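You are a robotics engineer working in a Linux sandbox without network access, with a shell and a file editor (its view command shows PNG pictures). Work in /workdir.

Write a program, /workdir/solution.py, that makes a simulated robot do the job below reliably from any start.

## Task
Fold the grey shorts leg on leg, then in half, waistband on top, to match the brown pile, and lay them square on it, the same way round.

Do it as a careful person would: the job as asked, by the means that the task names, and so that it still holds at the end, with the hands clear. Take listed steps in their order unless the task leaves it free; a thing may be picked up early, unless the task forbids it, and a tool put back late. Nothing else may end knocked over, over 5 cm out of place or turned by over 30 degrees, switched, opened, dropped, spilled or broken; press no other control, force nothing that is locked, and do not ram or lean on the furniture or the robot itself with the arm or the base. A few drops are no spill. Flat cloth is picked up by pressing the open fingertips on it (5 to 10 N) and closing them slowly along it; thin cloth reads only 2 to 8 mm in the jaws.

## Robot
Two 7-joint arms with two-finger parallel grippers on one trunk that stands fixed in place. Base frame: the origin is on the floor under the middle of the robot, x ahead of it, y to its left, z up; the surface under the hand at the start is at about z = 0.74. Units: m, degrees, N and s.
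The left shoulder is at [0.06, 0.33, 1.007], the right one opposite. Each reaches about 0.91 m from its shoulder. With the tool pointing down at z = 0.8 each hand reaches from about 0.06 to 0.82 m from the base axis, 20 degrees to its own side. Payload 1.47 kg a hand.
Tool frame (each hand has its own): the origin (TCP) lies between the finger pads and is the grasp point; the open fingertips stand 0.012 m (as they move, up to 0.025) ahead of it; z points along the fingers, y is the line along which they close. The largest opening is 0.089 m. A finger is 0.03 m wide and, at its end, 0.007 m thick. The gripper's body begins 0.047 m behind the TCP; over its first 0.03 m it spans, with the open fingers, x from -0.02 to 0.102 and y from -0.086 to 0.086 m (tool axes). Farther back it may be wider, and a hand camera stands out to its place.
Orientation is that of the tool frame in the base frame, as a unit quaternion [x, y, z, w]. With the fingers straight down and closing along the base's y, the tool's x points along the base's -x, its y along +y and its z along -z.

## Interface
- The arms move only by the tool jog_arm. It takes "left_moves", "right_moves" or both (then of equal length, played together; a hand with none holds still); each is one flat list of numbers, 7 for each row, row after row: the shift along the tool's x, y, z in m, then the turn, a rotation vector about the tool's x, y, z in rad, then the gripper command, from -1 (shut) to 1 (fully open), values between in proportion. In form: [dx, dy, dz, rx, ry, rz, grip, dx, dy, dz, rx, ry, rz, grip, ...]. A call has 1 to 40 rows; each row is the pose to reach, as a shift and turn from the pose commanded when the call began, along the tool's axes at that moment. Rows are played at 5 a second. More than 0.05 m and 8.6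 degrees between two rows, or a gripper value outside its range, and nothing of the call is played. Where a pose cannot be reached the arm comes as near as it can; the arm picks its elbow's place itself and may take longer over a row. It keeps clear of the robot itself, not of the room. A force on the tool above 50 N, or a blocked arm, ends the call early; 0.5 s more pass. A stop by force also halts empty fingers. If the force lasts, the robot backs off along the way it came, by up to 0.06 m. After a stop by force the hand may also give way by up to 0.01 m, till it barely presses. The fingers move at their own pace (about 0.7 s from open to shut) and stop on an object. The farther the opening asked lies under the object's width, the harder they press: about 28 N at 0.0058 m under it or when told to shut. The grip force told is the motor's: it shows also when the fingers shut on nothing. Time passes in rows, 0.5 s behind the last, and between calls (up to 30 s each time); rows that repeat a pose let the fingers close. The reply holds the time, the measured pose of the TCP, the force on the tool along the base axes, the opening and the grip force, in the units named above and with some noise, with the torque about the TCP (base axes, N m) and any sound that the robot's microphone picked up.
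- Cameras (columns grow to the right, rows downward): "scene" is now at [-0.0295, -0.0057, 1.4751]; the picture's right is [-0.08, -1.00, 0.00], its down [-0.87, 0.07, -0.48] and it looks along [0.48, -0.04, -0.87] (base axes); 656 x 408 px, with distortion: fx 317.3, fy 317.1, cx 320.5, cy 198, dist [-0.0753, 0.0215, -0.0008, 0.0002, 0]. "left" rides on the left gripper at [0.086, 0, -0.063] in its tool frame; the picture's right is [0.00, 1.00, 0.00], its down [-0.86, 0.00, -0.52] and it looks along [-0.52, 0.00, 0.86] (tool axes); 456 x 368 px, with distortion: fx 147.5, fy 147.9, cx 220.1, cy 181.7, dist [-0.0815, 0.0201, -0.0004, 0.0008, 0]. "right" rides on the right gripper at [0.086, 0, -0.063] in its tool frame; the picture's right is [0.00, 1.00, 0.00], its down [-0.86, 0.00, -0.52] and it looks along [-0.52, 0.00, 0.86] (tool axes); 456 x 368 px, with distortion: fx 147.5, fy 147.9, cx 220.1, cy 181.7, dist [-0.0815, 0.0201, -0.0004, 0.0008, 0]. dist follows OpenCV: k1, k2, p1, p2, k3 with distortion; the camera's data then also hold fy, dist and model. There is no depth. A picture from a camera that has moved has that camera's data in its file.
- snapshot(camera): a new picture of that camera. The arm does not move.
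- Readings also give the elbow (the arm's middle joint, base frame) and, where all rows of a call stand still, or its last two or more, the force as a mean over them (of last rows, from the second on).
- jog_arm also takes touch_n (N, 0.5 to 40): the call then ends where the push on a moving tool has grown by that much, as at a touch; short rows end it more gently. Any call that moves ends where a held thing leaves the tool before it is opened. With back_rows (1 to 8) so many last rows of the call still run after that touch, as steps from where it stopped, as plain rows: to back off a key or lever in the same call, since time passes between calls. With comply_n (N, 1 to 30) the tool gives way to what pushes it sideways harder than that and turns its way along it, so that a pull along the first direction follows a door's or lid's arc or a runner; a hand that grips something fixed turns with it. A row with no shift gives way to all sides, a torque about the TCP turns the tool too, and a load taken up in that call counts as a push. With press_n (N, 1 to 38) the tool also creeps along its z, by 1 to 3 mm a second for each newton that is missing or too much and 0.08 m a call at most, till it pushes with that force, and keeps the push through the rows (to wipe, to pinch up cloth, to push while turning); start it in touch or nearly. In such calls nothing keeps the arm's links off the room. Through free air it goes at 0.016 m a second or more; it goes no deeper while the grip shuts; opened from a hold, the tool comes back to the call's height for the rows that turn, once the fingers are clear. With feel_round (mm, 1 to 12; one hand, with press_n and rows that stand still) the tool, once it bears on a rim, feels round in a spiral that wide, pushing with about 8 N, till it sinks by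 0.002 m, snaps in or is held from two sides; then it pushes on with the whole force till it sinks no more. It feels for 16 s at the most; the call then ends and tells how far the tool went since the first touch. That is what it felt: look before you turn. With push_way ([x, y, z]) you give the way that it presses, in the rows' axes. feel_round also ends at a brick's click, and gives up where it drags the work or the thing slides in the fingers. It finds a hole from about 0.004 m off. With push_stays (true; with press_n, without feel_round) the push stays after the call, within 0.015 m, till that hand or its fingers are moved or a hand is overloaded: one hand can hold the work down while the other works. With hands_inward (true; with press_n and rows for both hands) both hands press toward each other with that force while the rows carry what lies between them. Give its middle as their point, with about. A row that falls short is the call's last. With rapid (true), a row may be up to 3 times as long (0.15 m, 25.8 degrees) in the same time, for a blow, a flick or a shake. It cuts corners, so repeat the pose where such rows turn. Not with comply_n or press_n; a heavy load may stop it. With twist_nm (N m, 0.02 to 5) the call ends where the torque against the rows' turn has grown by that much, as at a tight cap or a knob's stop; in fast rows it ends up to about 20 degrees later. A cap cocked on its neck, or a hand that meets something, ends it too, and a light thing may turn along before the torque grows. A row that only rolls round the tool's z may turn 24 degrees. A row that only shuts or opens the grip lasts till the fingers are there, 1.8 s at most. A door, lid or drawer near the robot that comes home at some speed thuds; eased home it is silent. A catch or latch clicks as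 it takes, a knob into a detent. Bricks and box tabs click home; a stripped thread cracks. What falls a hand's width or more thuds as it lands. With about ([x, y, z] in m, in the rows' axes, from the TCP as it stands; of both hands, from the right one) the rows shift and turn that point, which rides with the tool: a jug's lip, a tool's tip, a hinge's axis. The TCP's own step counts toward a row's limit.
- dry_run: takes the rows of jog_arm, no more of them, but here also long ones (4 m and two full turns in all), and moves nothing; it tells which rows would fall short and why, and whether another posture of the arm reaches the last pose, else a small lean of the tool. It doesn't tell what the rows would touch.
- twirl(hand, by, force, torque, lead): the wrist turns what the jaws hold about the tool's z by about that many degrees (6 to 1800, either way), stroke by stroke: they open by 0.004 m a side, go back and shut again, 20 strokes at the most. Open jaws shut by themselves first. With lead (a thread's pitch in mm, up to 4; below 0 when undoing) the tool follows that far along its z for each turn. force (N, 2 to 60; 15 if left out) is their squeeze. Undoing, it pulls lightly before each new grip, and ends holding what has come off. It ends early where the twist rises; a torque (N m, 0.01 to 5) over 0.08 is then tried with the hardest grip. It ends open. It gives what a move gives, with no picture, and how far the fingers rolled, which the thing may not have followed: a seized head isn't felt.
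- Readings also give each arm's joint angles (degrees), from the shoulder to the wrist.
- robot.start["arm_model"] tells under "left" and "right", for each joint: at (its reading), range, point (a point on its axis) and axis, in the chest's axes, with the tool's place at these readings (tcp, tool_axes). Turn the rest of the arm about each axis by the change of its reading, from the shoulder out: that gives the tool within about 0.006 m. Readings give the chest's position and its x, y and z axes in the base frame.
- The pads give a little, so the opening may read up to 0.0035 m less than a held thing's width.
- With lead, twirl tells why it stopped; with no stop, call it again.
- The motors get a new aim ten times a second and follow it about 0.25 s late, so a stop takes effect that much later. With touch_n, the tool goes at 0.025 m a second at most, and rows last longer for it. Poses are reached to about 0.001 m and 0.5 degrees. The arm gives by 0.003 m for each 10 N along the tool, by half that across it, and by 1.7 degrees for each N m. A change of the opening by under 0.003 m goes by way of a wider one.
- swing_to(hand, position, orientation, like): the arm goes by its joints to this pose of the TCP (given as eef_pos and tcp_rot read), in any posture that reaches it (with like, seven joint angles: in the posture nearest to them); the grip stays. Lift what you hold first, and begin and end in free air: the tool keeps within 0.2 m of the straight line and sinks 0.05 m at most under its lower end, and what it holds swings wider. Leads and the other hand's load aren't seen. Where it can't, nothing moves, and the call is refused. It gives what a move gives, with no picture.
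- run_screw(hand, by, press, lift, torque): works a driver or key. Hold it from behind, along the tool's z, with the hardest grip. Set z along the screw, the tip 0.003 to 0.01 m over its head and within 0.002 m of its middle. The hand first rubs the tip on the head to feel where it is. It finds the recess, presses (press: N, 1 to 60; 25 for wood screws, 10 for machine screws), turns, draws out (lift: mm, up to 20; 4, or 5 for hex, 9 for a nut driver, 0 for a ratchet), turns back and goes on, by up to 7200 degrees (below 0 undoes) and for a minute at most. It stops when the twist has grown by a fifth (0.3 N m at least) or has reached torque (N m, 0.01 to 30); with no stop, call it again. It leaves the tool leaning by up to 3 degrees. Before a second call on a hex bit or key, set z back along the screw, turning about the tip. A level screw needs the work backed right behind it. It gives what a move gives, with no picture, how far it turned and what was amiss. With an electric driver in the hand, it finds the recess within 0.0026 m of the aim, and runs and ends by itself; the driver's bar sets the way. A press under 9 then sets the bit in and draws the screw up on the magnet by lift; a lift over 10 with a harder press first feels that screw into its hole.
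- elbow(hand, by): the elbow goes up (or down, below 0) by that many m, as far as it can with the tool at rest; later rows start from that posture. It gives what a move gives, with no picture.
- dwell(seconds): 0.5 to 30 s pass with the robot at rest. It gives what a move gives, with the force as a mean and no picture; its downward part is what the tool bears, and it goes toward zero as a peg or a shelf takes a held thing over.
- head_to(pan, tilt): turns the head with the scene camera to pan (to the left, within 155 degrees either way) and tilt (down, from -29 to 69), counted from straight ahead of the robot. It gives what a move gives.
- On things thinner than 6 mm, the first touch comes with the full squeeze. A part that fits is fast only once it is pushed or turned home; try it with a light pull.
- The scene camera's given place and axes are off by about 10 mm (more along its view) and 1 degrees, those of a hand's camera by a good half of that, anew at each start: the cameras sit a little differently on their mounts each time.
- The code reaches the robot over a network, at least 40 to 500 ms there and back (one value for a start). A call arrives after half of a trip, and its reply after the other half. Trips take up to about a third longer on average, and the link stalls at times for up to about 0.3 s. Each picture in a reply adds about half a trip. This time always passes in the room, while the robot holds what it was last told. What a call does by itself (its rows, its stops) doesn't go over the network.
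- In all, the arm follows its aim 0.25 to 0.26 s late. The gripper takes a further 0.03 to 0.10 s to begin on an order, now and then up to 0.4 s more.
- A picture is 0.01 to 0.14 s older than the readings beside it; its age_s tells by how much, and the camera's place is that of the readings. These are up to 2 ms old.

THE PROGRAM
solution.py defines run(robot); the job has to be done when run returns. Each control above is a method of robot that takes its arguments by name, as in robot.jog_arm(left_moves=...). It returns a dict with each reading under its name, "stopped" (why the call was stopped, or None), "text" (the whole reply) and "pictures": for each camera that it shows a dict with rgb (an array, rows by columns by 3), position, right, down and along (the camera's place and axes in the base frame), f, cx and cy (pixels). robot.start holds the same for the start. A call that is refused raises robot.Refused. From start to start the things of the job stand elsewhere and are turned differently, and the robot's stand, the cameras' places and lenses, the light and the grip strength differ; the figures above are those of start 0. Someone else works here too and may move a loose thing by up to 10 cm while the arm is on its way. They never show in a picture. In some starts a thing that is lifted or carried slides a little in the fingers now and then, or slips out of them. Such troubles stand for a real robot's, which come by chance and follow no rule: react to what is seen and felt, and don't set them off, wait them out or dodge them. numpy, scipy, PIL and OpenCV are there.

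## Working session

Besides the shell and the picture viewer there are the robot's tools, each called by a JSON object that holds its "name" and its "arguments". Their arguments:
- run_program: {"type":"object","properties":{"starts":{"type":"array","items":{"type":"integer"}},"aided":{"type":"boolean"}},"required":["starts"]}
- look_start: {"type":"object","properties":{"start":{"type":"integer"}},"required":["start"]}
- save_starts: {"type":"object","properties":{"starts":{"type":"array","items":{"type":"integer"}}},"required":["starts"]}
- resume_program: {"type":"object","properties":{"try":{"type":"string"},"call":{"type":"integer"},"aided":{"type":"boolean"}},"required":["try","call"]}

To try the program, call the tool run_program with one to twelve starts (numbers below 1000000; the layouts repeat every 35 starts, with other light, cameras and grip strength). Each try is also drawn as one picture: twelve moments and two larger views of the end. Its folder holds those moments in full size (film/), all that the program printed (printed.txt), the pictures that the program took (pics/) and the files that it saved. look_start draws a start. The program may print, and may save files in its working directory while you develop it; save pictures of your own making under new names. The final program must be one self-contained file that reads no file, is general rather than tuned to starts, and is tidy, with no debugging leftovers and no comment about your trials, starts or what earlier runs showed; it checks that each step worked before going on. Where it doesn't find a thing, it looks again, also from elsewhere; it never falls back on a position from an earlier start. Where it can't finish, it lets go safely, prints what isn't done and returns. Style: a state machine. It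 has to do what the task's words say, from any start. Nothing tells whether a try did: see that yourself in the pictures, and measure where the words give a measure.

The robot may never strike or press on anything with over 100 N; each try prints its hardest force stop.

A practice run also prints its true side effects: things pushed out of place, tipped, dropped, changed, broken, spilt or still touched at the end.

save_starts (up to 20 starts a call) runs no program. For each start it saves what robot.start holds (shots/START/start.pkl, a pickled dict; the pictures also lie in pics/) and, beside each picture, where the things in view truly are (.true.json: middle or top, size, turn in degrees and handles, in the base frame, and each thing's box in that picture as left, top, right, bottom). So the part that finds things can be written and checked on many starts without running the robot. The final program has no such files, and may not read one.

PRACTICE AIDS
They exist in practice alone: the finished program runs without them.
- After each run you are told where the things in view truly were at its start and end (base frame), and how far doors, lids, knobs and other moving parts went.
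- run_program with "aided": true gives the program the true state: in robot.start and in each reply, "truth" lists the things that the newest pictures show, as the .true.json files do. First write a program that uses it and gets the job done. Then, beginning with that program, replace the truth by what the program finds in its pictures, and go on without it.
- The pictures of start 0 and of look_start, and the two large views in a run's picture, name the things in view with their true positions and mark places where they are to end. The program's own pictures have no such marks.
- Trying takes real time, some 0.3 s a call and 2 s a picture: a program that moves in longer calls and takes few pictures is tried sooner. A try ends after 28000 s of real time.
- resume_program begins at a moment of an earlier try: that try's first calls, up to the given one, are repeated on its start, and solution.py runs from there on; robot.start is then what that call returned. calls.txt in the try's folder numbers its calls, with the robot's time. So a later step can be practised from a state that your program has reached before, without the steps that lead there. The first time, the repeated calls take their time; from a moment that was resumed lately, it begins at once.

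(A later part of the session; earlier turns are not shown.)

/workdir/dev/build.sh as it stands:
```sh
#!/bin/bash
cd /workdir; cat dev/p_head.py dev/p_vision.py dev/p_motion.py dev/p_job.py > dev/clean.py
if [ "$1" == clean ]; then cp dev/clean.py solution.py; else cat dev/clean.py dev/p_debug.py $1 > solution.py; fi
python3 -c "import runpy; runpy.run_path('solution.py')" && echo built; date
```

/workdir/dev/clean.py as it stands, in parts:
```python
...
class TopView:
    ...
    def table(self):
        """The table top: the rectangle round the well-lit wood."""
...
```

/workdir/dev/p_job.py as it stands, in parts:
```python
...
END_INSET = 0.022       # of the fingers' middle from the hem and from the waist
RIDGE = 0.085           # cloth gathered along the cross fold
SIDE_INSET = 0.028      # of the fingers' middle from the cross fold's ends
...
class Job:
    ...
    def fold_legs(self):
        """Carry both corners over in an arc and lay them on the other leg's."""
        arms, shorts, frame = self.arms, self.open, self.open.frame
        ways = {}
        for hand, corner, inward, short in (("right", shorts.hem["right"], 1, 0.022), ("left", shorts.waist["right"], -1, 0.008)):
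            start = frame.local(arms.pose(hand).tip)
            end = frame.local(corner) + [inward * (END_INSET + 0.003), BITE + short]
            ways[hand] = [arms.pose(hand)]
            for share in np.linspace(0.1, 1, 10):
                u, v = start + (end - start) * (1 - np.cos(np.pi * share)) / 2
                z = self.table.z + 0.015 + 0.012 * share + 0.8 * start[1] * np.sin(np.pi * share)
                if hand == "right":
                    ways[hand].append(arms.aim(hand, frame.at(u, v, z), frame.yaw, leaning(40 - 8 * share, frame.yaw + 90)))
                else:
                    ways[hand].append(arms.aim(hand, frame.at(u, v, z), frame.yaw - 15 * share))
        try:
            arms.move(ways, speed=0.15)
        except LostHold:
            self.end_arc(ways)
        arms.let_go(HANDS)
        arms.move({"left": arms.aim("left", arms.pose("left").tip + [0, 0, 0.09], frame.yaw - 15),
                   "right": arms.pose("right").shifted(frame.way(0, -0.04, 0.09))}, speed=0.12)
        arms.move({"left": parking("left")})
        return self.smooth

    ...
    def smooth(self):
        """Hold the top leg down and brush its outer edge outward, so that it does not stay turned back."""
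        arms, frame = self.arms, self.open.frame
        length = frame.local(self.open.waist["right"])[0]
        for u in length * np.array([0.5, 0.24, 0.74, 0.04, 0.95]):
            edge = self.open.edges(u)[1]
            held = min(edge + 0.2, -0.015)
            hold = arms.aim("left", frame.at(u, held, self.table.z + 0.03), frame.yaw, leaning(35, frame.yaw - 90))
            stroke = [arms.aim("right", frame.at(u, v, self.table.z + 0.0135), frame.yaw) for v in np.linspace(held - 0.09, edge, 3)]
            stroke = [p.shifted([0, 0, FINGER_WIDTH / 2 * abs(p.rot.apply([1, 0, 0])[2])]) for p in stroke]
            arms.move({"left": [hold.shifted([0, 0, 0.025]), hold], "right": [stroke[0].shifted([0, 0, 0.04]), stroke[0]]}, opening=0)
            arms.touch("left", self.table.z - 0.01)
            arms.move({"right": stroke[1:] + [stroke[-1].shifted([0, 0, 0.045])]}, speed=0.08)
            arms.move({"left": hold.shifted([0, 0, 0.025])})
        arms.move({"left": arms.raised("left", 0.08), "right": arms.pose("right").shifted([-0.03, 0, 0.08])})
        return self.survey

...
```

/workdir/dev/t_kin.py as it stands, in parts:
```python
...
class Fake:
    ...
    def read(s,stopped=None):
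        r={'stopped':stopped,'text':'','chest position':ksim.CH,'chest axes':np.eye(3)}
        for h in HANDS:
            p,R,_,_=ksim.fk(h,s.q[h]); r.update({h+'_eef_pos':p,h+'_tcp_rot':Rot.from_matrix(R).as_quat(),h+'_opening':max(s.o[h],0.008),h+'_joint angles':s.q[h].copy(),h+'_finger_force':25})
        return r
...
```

```bash
cd /workdir; cat dev/p_vision.py
```

```text
# ---------------------------------------------------------------- seeing

CELL = 0.002
GRID_X = np.arange(0.10, 1.10, CELL)
GRID_Y = np.arange(-1.00, 0.76, CELL)
GRID = np.stack(np.meshgrid(GRID_X, GRID_Y, indexing="ij"), -1)


def project(picture, points):
    """Pixels of base-frame points, and whether they lie in the picture."""
    rays = (points - picture["position"]) @ np.array([picture[k] for k in ("right", "down", "along")]).T
    depth = np.maximum(rays[..., 2], 1e-3)
    x, y = np.clip(rays[..., 0] / depth, -4, 4), np.clip(rays[..., 1] / depth, -4, 4)
    k1, k2, p1, p2, k3 = picture["dist"]
    r2 = x * x + y * y
    scale = 1 + r2 * (k1 + r2 * (k2 + r2 * k3))
    col = picture["cx"] + picture["f"] * (x * scale + 2 * p1 * x * y + p2 * (r2 + 2 * x * x))
    row = picture["cy"] + picture["fy"] * (y * scale + 2 * p2 * x * y + p1 * (r2 + 2 * y * y))
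    height, width = picture["rgb"].shape[:2]
    return col, row, (rays[..., 2] > 0.01) & (col > 1) & (col < width - 2) & (row > 1) & (row < height - 2)


def robot_spheres(reading, model):
    """Both arms as rows of x, y, z, radius."""
    spheres = []
    chest, chest_axes = np.array(reading["chest position"]), np.array(reading["chest axes"])
    for hand in HANDS:
        turn, shift, joints, axes = Rot.identity(), np.zeros(3), [], []
        arm = model[hand]
        for point, axis, zero, angle in zip(arm["point"], arm["axis"], arm["at"], reading[hand + "_joint angles"]):
            joints.append(chest + (turn.apply(point) + shift) @ chest_axes)
            axes.append(turn.apply(unit(axis)) @ chest_axes)
            step = Rot.from_rotvec(unit(axis) * np.radians(angle - zero))
            shift, turn = shift + turn.apply(point - step.apply(point)), turn * step
        forearm = joints[4] + axes[4] * ((joints[3] - joints[4]) @ axes[4])
        chain = [joints[0] - [0, 0, 0.27], joints[0], joints[2], joints[3], forearm, joints[4], joints[6]]
        for a, b, radius in zip(chain, chain[1:], (0.075, 0.08, 0.08, 0.08, 0.085, 0.085)):
            spheres += [[*p, radius] for p in np.linspace(a, b, 8)]
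        half = reading[hand + "_opening"] / 2
        parts = [(0, 0, -0.17, 0.055), (0.086, 0, -0.07, 0.03), (0.05, 0, -0.11, 0.025)]
        for side in (-1, 1):
            parts += [(0, side * 0.025, z, 0.052) for z in (-0.08, -0.11, -0.14)]
            parts += [(0, side * (half + 0.004), z, 0.019) for z in (0.013, -0.002)]
            parts += [(0, side * (half + out), z, 0.023) for out, z in ((0.01, -0.02), (0.02, -0.04), (0.03, -0.06))]
        parts = np.array(parts)
        places = Rot.from_quat(reading[hand + "_tcp_rot"]).apply(parts[:, :3]) + reading[hand + "_eef_pos"]
        spheres += np.c_[places, parts[:, 3]].tolist()
    return np.array(spheres)


def disc(radius):
    size = 2 * int(round(radius / CELL)) + 1
    return cv2.getStructuringElement(cv2.MORPH_ELLIPSE, (size, size))


def grown(mask, radius):
    return cv2.dilate(mask.astype(np.uint8), disc(radius)) > 0


def cleaned(mask, radius):
    return cv2.morphologyEx(mask.astype(np.uint8), cv2.MORPH_OPEN, disc(radius)) > 0


def cells(points):
    """Grid rows and columns of table points."""
    index = np.round((np.asarray(points)[..., :2] - GRID[0, 0]) / CELL).astype(int)
    return np.clip(index[..., 0], 0, len(GRID_X) - 1), np.clip(index[..., 1], 0, len(GRID_Y) - 1)


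def painted(outline):
    mask = np.zeros(GRID.shape[:2], np.uint8)
    return cv2.fillPoly(mask, [np.stack(cells(outline)[::-1], -1).astype(np.int32)], 1) > 0


def area(mask):
    return float(np.count_nonzero(mask)) * CELL ** 2


def outline_of(mask):
    """Outline of the mask's largest part as table points; None if it is empty."""
    contours, _ = cv2.findContours(mask.astype(np.uint8), cv2.RETR_EXTERNAL, cv2.CHAIN_APPROX_NONE)
    if not contours:
        return None
    contour = max(contours, key=cv2.contourArea)[:, 0]
    return GRID[contour[:, 1], contour[:, 0]]


@dataclass
class Table:
    top: np.ndarray     # mask
    z: float


class TopView:
    """A picture laid onto a level plane, sorted into wood, grey cloth and brown cloth."""

    def __init__(self, picture, spheres, z, table):
        self.picture, self.z = picture, z
        points = np.dstack([GRID, np.full(GRID.shape[:2], z)])
        col, row, inside = project(picture, points)
        self.seen = inside & ~self._hidden(points, picture["position"], spheres)
        rgb = cv2.remap(picture["rgb"].astype(np.float32), col.astype(np.float32), row.astype(np.float32), cv2.INTER_LINEAR)
        red, green, blue = np.log(cv2.GaussianBlur(rgb, (0, 0), 0.8) + 1).transpose(2, 0, 1)
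        self.light = green
        warm = inside & (green - blue > 0.13) & (red > green)
        sample = warm & self.seen
        if area(sample) < 0.004:
            self.wood = self.grey = self.brown = np.zeros_like(warm)
            return
        bright = sample & (green >= np.percentile(green[sample], 60))
        redness = red - green - np.median((red - green)[bright])
        yellowness = green - blue - np.median((green - blue)[bright])
        warmth = redness + yellowness
        self.wood = cleaned(warm & (np.abs(redness) < 0.045) & (np.abs(yellowness) < 0.08), 0.004)
        shade = green - self._spread(green, self.wood & self.seen)
        self.grey = cleaned(self.seen & (warmth < -0.19) & (warmth > -0.62) & (shade > -1.5), 0.004)
        self.brown = cleaned(self.seen & (warmth > -0.08) & (shade - 3 * redness < -0.55), 0.008)
        on_table = table.top[cells(self.cast(points, table.z))]
        self.grey &= on_table
        self.brown &= on_table

    def cast(self, points, z):
        """Where the camera's rays through these points meet a level plane."""
        eye = self.picture["position"]
        return eye + (points - eye) * ((z - eye[2]) / (points[..., 2:] - eye[2]))

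    @staticmethod
    def _hidden(points, eye, spheres):
        rays = points[::4, ::4] - eye
        lengths = np.linalg.norm(rays, axis=-1)
        hidden = np.zeros(lengths.shape, bool)
        for sphere in spheres:
            centre, radius = sphere[:3] - eye, sphere[3]
            if centre @ centre > radius ** 2:
                along = rays @ centre / lengths
                hidden |= (along > 0) & (along < lengths + radius) & (centre @ centre - along ** 2 < radius ** 2)
        return cv2.resize(hidden.astype(np.uint8), points.shape[1::-1], interpolation=cv2.INTER_NEAREST) > 0

    @staticmethod
    def _spread(values, where):
        """The values in a region, smoothed and carried on over its gaps."""
        size = values.shape[::-1]
        small = (size[0] // 8, size[1] // 8)
        total = cv2.GaussianBlur(cv2.resize(values * where, small, interpolation=cv2.INTER_AREA), (0, 0), 5)
        weight = cv2.GaussianBlur(cv2.resize(where.astype(np.float32), small, interpolation=cv2.INTER_AREA), (0, 0), 5)
        mean = np.median(values[where]) if where.any() else values.mean()
        return cv2.resize((total + 1e-3 * mean) / (weight + 1e-3), size)

    def table(self):
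        """The table top: the rectangle round the well-lit wood."""
        lit = self.wood & (self.light > np.median(self.light[self.wood]) - 0.5) if self.wood.any() else self.wood
        count, labels, stats, _ = cv2.connectedComponentsWithStats(cleaned(lit, 0.008).astype(np.uint8))
        large = [k for k in range(1, count) if stats[k, cv2.CC_STAT_AREA] * CELL ** 2 > 0.01]
        if not large:
            return np.zeros_like(self.seen)
        box = cv2.boxPoints(cv2.minAreaRect(GRID[np.isin(labels, large)].astype(np.float32)))
        return ~grown(~painted(box), 0.008)

    def departure(self, outline):
        """Area where the grey cloth is seen to depart from the outline by more than a thin rim."""
        expected = painted(outline)
        return area(cleaned(np.where(expected, self.wood, self.grey) & self.seen & grown(expected, 0.05), 0.006))

    def whole(self, outline):
        """Whether the outline is in full view, and so is the thing's real edge."""
        return outline is not None and grown(~self.seen, 0.006)[cells(outline)].mean() < 0.01


def extreme(points, u, v):
    """The point that lies farthest in the direction (u, v)."""
    score = points @ unit([u, v])
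    return points[score > score.max() - 0.0012].mean(0)


def deepest_notch(outline):
    """The outline's deepest dent: its bottom, its depth, and the two ends of its mouth."""
    hull = np.sort(cv2.convexHull(outline.astype(np.float32), returnPoints=False)[:, 0])
    best = (outline[0], 0.0, outline[0], outline[0])
    for a, b in zip(hull, np.roll(hull, -1)):
        span = np.roll(outline, -a, 0)[:(b - a) % len(outline)]
        chord = outline[b] - outline[a]
        if len(span) > 2 and chord.any():
            depth = np.abs((span - outline[a]) @ unit([-chord[1], chord[0]]))
            if depth.max() > best[1]:
                best = (span[depth > depth.max() - 0.002].mean(0), float(depth.max()), outline[a], outline[b])
    return best


@dataclass
class OpenShorts:
    frame: Frame            # origin at the middle of the hem line
    outline: np.ndarray     # this and the corners are in the base frame
    hem: dict
    waist: dict

    def edges(self, u):
        """v of the left and of the right edge at this u."""
        local = self.frame.local(self.outline)
        near = local[np.abs(local[:, 0] - u) < 0.004, 1]
        return near.max(), near.min()


def find_open_shorts(outline):
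    """The corners of shorts that lie open with this outline; None if it is no such shape."""
    if outline is None or cv2.contourArea(outline.astype(np.float32)) < 0.1:
        return None
    crotch, depth, a, b = deepest_notch(outline)
    frame = Frame((a + b) / 2, heading(b - a) + 90)
    if frame.local(crotch)[0] < 0:
        frame.yaw += 180
    local = frame.local(outline)
    hem = {h: frame.world(extreme(local, -1, side)) for h, side in zip(HANDS, (1, -1))}
    waist = {h: frame.world(extreme(local, 1, 0.7 * side)) for h, side in zip(HANDS, (1, -1))}
    across = hem["left"] - hem["right"] + 0.5 * (waist["left"] - waist["right"])
    frame = Frame((hem["left"] + hem["right"]) / 2, wrap(heading(across) - 90))
    skew = frame.local(waist["left"]) - frame.local(waist["right"]) * [1, -1]
    if depth < 0.08 or np.linalg.norm(skew) > 0.05 or abs(frame.local(crotch)[1]) > 0.04:
        return None
    return OpenShorts(frame, outline, hem, waist)


@dataclass
class Packet:
    """Shorts folded twice; the frame's origin is the middle of their bounding rectangle."""
    frame: Frame
    outline: np.ndarray
    length: float
    width: float


def fit_edge(local, axis, sign, span):
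    """Line through one side of an outline, as slope and offset along the given axis."""
    other = local[:, 1 - axis]
    part = local[(other > span[0]) & (other < span[1]) & (sign * local[:, axis] > 0)]
    return np.polyfit(part[:, 1 - axis], part[:, axis], 1) if len(part) > 10 else None


def find_packet(outline):
    """Pose of folded shorts. The notch beside the waistband tells which way round they lie."""
    if outline is None or not 0.035 < cv2.contourArea(outline.astype(np.float32)) < 0.13:
        return None
    centre, _, angle = cv2.minAreaRect(outline.astype(np.float32))
    options = [Frame(np.array(centre), wrap(angle + 90 * k)) for k in range(4)]
    frame = min(options, key=lambda f: (f.local(outline) @ [1, -1]).max())
    for _ in range(3):
        local = frame.local(outline)
        (near, right), (far, left) = local.min(0), local.max(0)
        fold = fit_edge(local, 0, -1, (0.6 * right, 0.8 * left))
        seam = fit_edge(local, 1, 1, (0.8 * near, 0.8 * far))
        if fold is None or seam is None:
            return None
        turn = np.degrees(np.arctan(seam[0]) - np.arctan(fold[0])) / 2
        frame = Frame(frame.world([(near + far) / 2, (left + right) / 2]), frame.yaw + turn)
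    low, high = np.percentile(frame.local(outline), [2, 98], axis=0)
    return Packet(Frame(frame.world((low + high) / 2), frame.yaw), outline, *(high - low))


def relocated(view, pile):
    """The pile where the view shows it, though partly hidden, and how much more area agrees with that place."""
    evidence = view.brown.astype(np.float32) - (view.wood & ~view.brown)
    local, half = pile.frame.local(pile.outline), int(0.24 / CELL)
    nearby = np.linalg.norm(GRID - pile.frame.origin, axis=-1) < 0.15
    fits = []
    for turn in np.arange(-30, 30.1, 1.5):
        corners = Frame(np.zeros(2), pile.frame.yaw + turn).world(local) / CELL + half
        shape = cv2.fillPoly(np.zeros((2 * half + 1,) * 2, np.float32), [np.round(corners[:, ::-1]).astype(np.int32)], 1)
        score = np.where(nearby, cv2.filter2D(evidence, -1, shape, borderType=cv2.BORDER_CONSTANT), -np.inf)
        fits.append((score.max(), turn, GRID[np.unravel_index(score.argmax(), score.shape)]))
    score, turn, place = max(fits, key=lambda fit: fit[0])
    frame = Frame(place, pile.frame.yaw + turn)
    gain = (score - evidence[painted(pile.outline)].sum()) * CELL ** 2
    return Packet(frame, frame.world(local), pile.length, pile.width), float(gain)


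def remounted(picture, mount):
    """The picture with its camera shifted and turned on its mount."""
    axes = np.array([picture[k] for k in ("right", "down", "along")])
    right, down, along = Rot.from_rotvec(mount[3:]).as_matrix().T @ axes
    return {**picture, "position": picture["position"] + mount[:3] @ axes, "right": right, "down": down, "along": along}


def reprojected(points, seen_by, placed_by, z):
    """Where points come to lie on the plane when the camera that saw them is taken to stand otherwise."""
    before, after = (np.array([p[k] for k in ("right", "down", "along")]) for p in (seen_by, placed_by))
    rays = (points - seen_by["position"]) @ before.T @ after
    return placed_by["position"] + rays * ((z - placed_by["position"][2]) / rays[:, 2:])


def calibrate(moments):
    """How the three cameras sit on their mounts, from the shorts' edge seen by all at the same moments."""
    pairs = []
    for views in moments:
        scene = views["scene"]
        outline = outline_of(scene.grey & scene.table())
        if outline is None:
            continue
        shorts = painted(outline)
        field = (distance_transform_edt(~shorts) - distance_transform_edt(shorts)) * CELL
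        for hand in HANDS:
            view = views[hand]
            count, labels = cv2.connectedComponents(view.grey.astype(np.uint8))
            grey = np.isin(labels, [k for k in range(1, count) if area((labels == k) & shorts) > 0.005])
            edge = (grey & grown(~grey, CELL)) & ~grown(~view.seen, 0.01) & ~grown(~scene.seen, 0.035)
            edge &= (np.abs(field) < 0.05) & (np.linalg.norm(GRID - view.picture["position"][:2], axis=-1) < 0.5)
            points = np.c_[GRID[edge], np.full(edge.sum(), view.z)][::4]
            if len(points) > 20:
                pairs.append((hand, view, scene, points, gaussian_filter(field, 1.5)))
    names = ("scene",) + HANDS
    spread = np.concatenate([np.array([0.008, 0.008, 0.012, 0.015, 0.015, 0.015]) * k for k in (1, 0.55, 0.55)])

    def misfit(x):
        mounts, parts = dict(zip(names, (x * spread).reshape(3, 6))), [x / 2]
        for hand, view, scene, points, field in pairs:
            true = reprojected(points, view.picture, remounted(view.picture, mounts[hand]), view.z)
            drawn = reprojected(true, remounted(scene.picture, mounts["scene"]), scene.picture, scene.z)
            parts.append(map_coordinates(field, ((drawn[:, :2] - GRID[0, 0]) / CELL).T, order=1, mode="nearest") / 0.004)
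        return np.concatenate(parts)

    rough = least_squares(misfit, np.zeros(18), loss="soft_l1", max_nfev=30).x
    fine = least_squares(misfit, rough, loss="cauchy", max_nfev=30).x
    return dict(zip(names, (fine * spread).reshape(3, 6)))


@dataclass
class HalfShorts:
    """Shorts folded leg on leg; the frame's origin is where the fold meets the waist."""
    frame: Frame
    outline: np.ndarray
    length: float
    lower_leg: np.ndarray   # its outline, in the frame

    def edges(self, u):
        """v of the left and of the right edge of the stretch where both legs lie at this u."""
        local = self.frame.local(self.outline)
        near = local[np.abs(local[:, 0] - u) < 0.012, 1]
        middle = (near.max() + near.min()) / 2
        lower = self.lower_leg[np.abs(self.lower_leg[:, 0] - u) < 0.012, 1]
        return np.median(near[near > middle]), max(np.median(near[near < middle]), lower.min())


def find_half_shorts(outline, open_shorts):
    """Pose of shorts folded leg on leg; None unless the outline is that of their right half."""
    if outline is None:
        return None
    open_local = open_shorts.frame.local(open_shorts.outline)
    full_length = np.ptp(open_local[:, 0])
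    frame = Frame(outline.mean(0), open_shorts.frame.yaw)
    for _ in range(3):
        local = frame.local(outline)
        far = local[:, 0].max()
        seam = fit_edge(local, 1, 1, (far - 0.55 * full_length, far - 0.03))
        if seam is None:
            return None
        frame = Frame(frame.origin, frame.yaw + np.degrees(np.arctan(seam[0])))
    local, left = frame.local(outline), seam[1]
    middle = local[(local[:, 1] < left - 0.04) & (local[:, 1] > left - 0.14), 0]
    if not (middle > 0).any() or not (middle < 0).any():
        return None
    far, near = np.median(middle[middle > 0]), np.median(middle[middle < 0])
    frame = Frame(frame.world([far, left]), frame.yaw)
    waistband = open_local[(np.abs(open_local[:, 1]) < 0.12) & (open_local[:, 0] > 0.8 * full_length), 0]
    lower_leg = open_local[open_local[:, 1] < 0] - [np.median(waistband), 0.004]
    expected = painted(cv2.convexHull(frame.world(lower_leg).astype(np.float32))[:, 0])
    if area(cleaned(expected ^ painted(outline), 0.018)) > 0.002:
        return None
    return HalfShorts(frame, outline, far - near, lower_leg)
```

```bash
cd /workdir/dev; python3 half.py 017; python3 ev.py 017; cat var.py; cat /tmp/variants.py; ls ../shots | tr '\n' ' '
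```

```text
0 hem [ 44. 524.] 0.763 waist [ -9. 371.] neck v 3
1 hem [ -4. 246.] 0.759 waist [-18.  40.] neck v 8
2 hem [2. 1.] 0.759 waist [-25.  -6.] neck v -9
3 hem [14. 30.] 0.759 waist [-77. 127.] neck v -23
4 hem [ 5. 21.] 0.762 waist [-6. 17.] neck v 1
5 hem [ 8. 43.] 0.75 waist [-11.  34.] neck v 1
6 hem [ 1. 16.] 0.758 waist [-16.  19.] neck v 5
7 hem [ 8. 12.] 0.76 waist [-10.  11.] neck v 5
8 hem [ 6. 27.] 0.76 waist [-7. 32.] neck v 1
9 hem [11. 26.] 0.759 waist [-10.  25.] neck v 3
10 hem [ 3. 39.] 0.753 waist [-13.  28.] neck v 4
25 hem [ 9. 24.] 0.761 waist [-10.  26.] neck v 2
"""var.py: variants chosen by the start's cameras (development only). Reads /tmp/variants.py: V={start:'code'}"""
import pickle,subprocess
exec(open('/tmp/variants.py').read()); T={}
for k,code in V.items():
    p=pickle.load(open(f'/workdir/shots/{k}/start.pkl','rb'))['pictures']; T[(round(float(p['scene']['f']),1),round(float(p['left']['f']),1),round(float(p['left']['cx']),1))]=code
assert len(T)==len(V)
open('/workdir/dev/_extra.py','w').write(open('/workdir/dev/faults.py').read()+f'''
_run=run
def run(robot):
    p=robot.start['pictures']; code={T!r}[(round(float(p['scene']['f']),1),round(float(p['left']['f']),1),round(float(p['left']['cx']),1))]
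    print('variant',code); exec(code,globals()); _run(robot)
''')
subprocess.run(['/workdir/dev/build.sh','dev/_extra.py'])
V={0:"slip('fold_legs','right',0.3)",1:"slip('fold_legs','right',0.72)",2:"slip('fold_legs','left',0.3)",3:"slip('fold_legs','left',0.72)",
 4:"pile_off(0.05,0.05,8)",6:"pile_off(-0.07,-0.03,-10)",7:"open_off('take_hem',0.03,0.05)",8:"slip('lift','right',0.35)",9:"top_only()",10:"blind()",25:"pass",5:"pass"}
0 1 10 11 12 124 13 130 14 15 159 16 165 17 18 19 194 2 20 200 21 22 229 23 24 25 26 264 27 28 29 299 3 30 31 32 33 334 34 4 5 6 7 8 89 9 95 /workdir/dev/half.py:13: RuntimeWarning: divide by zero encountered in scalar divide
  im=cv2.remap(pic['rgb'],c.astype(np.float32),w.astype(np.float32),cv2.INTER_CUBIC)[:,:,::-1]; im=np.clip(im*(125/np.median(im[150:250,90:150])),0,255).astype(np.uint8)
/workdir/dev/half.py:13: RuntimeWarning: invalid value encountered in multiply
  im=cv2.remap(pic['rgb'],c.astype(np.float32),w.astype(np.float32),cv2.INTER_CUBIC)[:,:,::-1]; im=np.clip(im*(125/np.median(im[150:250,90:150])),0,255).astype(np.uint8)
/workdir/dev/half.py:13: RuntimeWarning: invalid value encountered in cast
  im=cv2.remap(pic['rgb'],c.astype(np.float32),w.astype(np.float32),cv2.INTER_CUBIC)[:,:,::-1]; im=np.clip(im*(125/np.median(im[150:250,90:150])),0,255).astype(np.uint8)
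```

View /workdir/out/h.png

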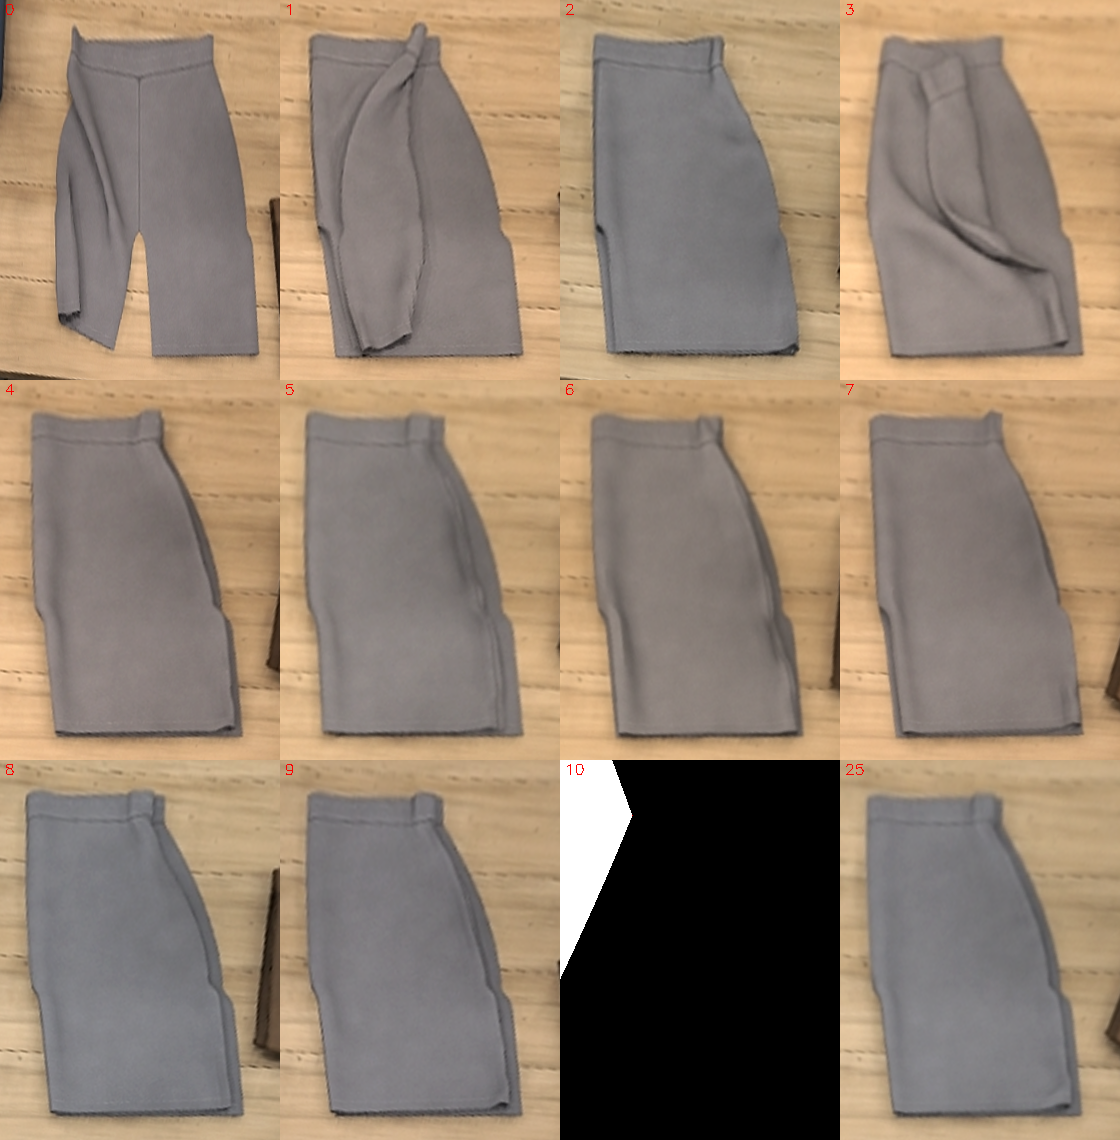

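View /workdir/out/s.png

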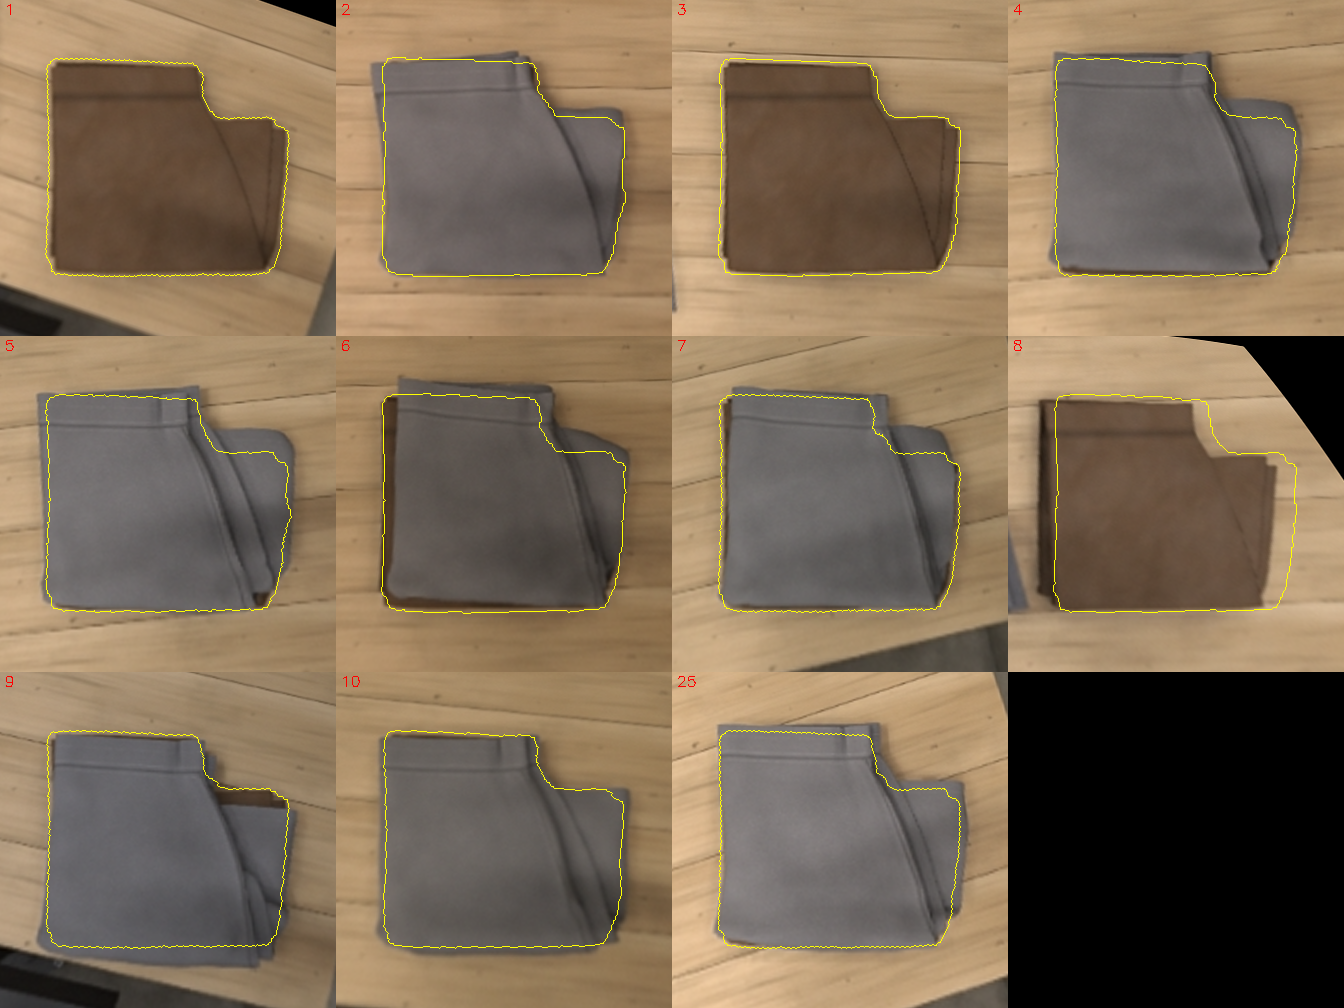

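```bash
cd /workdir/dev; cat faults.py; python3 - <<'E'
s=open('p_job.py').read()
s=s.replace('''RIDGE = 0.085 ''','''SHORT = {"left": 0.008, "right": 0.022}
BRUSH = 0.0135          # height of the fingertips as they smooth the top leg
RIDGE = 0.085 ''')
s=s.replace('''for hand, corner, inward, short in (("right", shorts.hem["right"], 1, 0.022), ("left", shorts.waist["right"], -1, 0.008)):''','''for hand, corner, inward in (("right", shorts.hem["right"], 1), ("left", shorts.waist["right"], -1)):''')
s=s.replace("BITE + short]","BITE + SHORT[hand]]").replace("self.table.z + 0.0135)","self.table.z + BRUSH)")
open('p_job.py','w').write(s)
E
grep -n "smooth" -A32 ../runs/017_start5/debug.txt | cut -c1-220 | head -50
```

```text
def slip(state,hand,share):
    f=getattr(Job,state); play=Arms.play; flag={'on':False,'done':False}
    def g(self):
        flag['on']=not flag['done']; return f(self)
    g.__name__=state; setattr(Job,state,g)
    def p(self,rows,**o):
        if not flag['on']: return play(self,rows,**o)
        flag['on']=False; flag['done']=True; k=int(len(rows[hand])*share)
        play(self,{h:r[:k] for h,r in rows.items()},**o); print('FAULT slip')
        pose=self.pose(hand); play(self,{hand:[(pose,0.04)]*3+[(pose.shifted([0,0,0.02]),0.04)]*3+[(pose,0)]*5})
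        play(self,{h:r[k:] for h,r in rows.items()},**o)
    Arms.play=p
def once(state,change):
    f=getattr(Job,state); flag={'done':False}
    def g(self):
        if not flag['done']: flag['done']=True; change(self); print('FAULT',state)
        return f(self)
    g.__name__=state; setattr(Job,state,g)
def pile_off(dx,dy,turn):
    def c(j):
        p=j.pile; F=Frame(p.frame.origin+[dx,dy],p.frame.yaw+turn); j.pile=Packet(F,F.world(p.frame.local(p.outline)),p.length,p.width)
    once('carry',c)
def open_off(state,dx,dy):
    def c(j):
        o=j.open; d=np.array([dx,dy]); j.open=OpenShorts(Frame(o.frame.origin+d,o.frame.yaw),o.outline+d,{h:o.hem[h]+d for h in HANDS},{h:o.waist[h]+d for h in HANDS})
    once(state,c)
def top_only():
    global BOTH_LEGS
    BOTH_LEGS=0.05; u=Arms.unpinch
    def g(self,*a):
        global BOTH_LEGS
        BOTH_LEGS=0.0058; u(self,*a)
    Arms.unpinch=g
def blind():
    def c(j):
        global HEAD_POSES
        HEAD_POSES=((70,40),)+HEAD_POSES[1:]
    once('survey',c)
44:smooth
45-   [31] jog_arm t=67.2 L [ 0.515 -0.042  0.791] o=0.0/22 F=[0. 0. 0.] | R [ 0.521 -0.144  0.78 ] o=0.0/20 F=[-0. -0. -1.] 
46-   [32] jog_arm t=70.4 L [ 0.513 -0.041  0.767] o=0.0/22 F=[-1.  0.  2.] touch
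47-   [33] jog_arm t=73.2 R [ 0.527 -0.256  0.824] o=0.0/20 F=[ 0.  0. -0.] 
48-   [34] jog_arm t=74.3 L [ 0.511 -0.042  0.816] o=0.0/23 F=[-0. -0.  0.] 
49-   [35] jog_arm t=76.1 L [ 0.392 -0.076  0.79 ] o=0.0/23 F=[-0.  0. -0.] | R [ 0.399 -0.18   0.779] o=0.0/20 F=[0. 0. 1.] 
50-   [36] jog_arm t=79.1 L [ 0.393 -0.077  0.767] o=0.0/23 F=[-0.  0.  2.] touch
51-   [37] jog_arm t=81.9 R [ 0.406 -0.291  0.823] o=0.0/20 F=[-0. -0. -1.] 
52-   [38] jog_arm t=83.1 L [ 0.39  -0.075  0.816] o=0.0/23 F=[-0.  0. -1.] 
53-   [39] jog_arm t=85.8 L [0.623 0.002 0.789] o=0.0/23 F=[-0.  0.  0.] | R [ 0.63  -0.102  0.779] o=0.0/20 F=[ 0. -0. -0.] 
54-   [40] jog_arm t=88.8 L [0.625 0.002 0.767] o=0.0/23 F=[0. 1. 2.] touch
55-   [41] jog_arm t=91.5 R [ 0.638 -0.213  0.825] o=0.0/20 F=[-0.  0. -0.] 
56-   [42] jog_arm t=92.7 L [0.623 0.002 0.814] o=0.0/22 F=[ 0.  0. -0.] 
57-   [43] jog_arm t=95.6 L [ 0.298 -0.094  0.79 ] o=0.0/22 F=[-1. -1. -0.] | R [ 0.305 -0.196  0.779] o=0.0/20 F=[-0.  1.  1.] 
58-   [44] jog_arm t=98.7 L [ 0.299 -0.094  0.768] o=0.0/23 F=[-0.  0.  3.] touch
59-   [45] jog_arm t=101.5 R [ 0.311 -0.306  0.823] o=0.0/20 F=[-0.  0. -0.] 
60-   [46] jog_arm t=102.8 L [ 0.296 -0.092  0.817] o=0.0/23 F=[ 1. -0. -0.] 
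61-   [47] jog_arm t=106.3 L [0.722 0.033 0.787] o=0.0/23 F=[-0. -1. -0.] | R [ 0.727 -0.07   0.781] o=0.0/20 F=[-0.  0.  1.] 
62-   [48] jog_arm t=109.1 L [0.722 0.033 0.769] o=0.0/22 F=[0. 0. 1.] touch
63-   [49] jog_arm t=111.8 R [ 0.734 -0.159  0.823] o=0.0/20 F=[-0.  1. -0.] 
64-   [50] jog_arm t=113.1 L [0.721 0.035 0.815] o=0.0/23 F=[ 0.  0. -1.] 
65-   [51] jog_arm t=114.5 L [0.721 0.035 0.895] o=0.0/23 F=[ 0.  0. -0.] | R [ 0.704 -0.161  0.904] o=0.0/19 F=[-0. -1. -0.] 
66-survey
67-   [52] swing_to t=117.0 L [0.521 0.269 1.105] o=0.0/23 F=[-1.  0.  0.] | R [ 0.705 -0.16   0.904] o=0.0/20 F=[-1.  0.  1.] 
68-   [53] swing_to t=119.0 L [0.521 0.269 1.105] o=0.0/23 F=[0. 1. 0.] | R [ 0.52  -0.27   1.105] o=0.0/20 F=[-0.  1. -0.] 
69-   [54] head_to t=120.1 L [0.521 0.269 1.105] o=0.0/23 F=[-1.  0.  0.] | R [ 0.52  -0.27   1.105] o=0.0/19 F=[-0. -1. -0.] 
70-   [55] snapshot {'camera': 'scene'}
71-       truth [0.512, -0.109, 0.745] own [[0.293, -0.271, 0.75], [0.288, -0.314, 0.743], [0.758, -0.161, 0.745], [0.745, -0.128, 0.761]] neck [0.744, 0.038, 0.742] top 0.769 open 0.55
72-    open Frame(origin=array([0.272, 0.005]), yaw=3.91127157919135) {'left': array([0.249, 0.316]), 'right': array([ 0.294, -0.306])} {'left': array([0.737, 0.227]), 'right': array([ 0.758, -0.153])} 0.7401155513197496
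73-    half Frame(origin=array([0.743, 0.048]), yaw=np.float64(3.9401936789431753)) 0.47476548308755623
74-measure_pile
75-   [56] head_to t=121.4 L [0.521 0.269 1.105] o=0.0/22 F=[ 0.  1. -1.] | R [ 0.52  -0.27   1.105] o=0.0/20 F=[ 1. -0.  0.] 
76-   [57] snapshot {'camera': 'scene'}
```

```bash
cd /workdir/dev; cat > /tmp/variants.py <<'E'
A="SHORT={'left':-0.004,'right':0.007}"; B=A+";BRUSH=0.0105"; C="SHORT={'left':0.002,'right':0.014};BRUSH=0.0085"
V={5:A,10:A,8:A,89:A, 25:B,9:B,4:B,159:B, 6:C,7:C,19:C,124:C}
E
python3 var.py
```

```text
built
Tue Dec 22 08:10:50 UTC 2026
```

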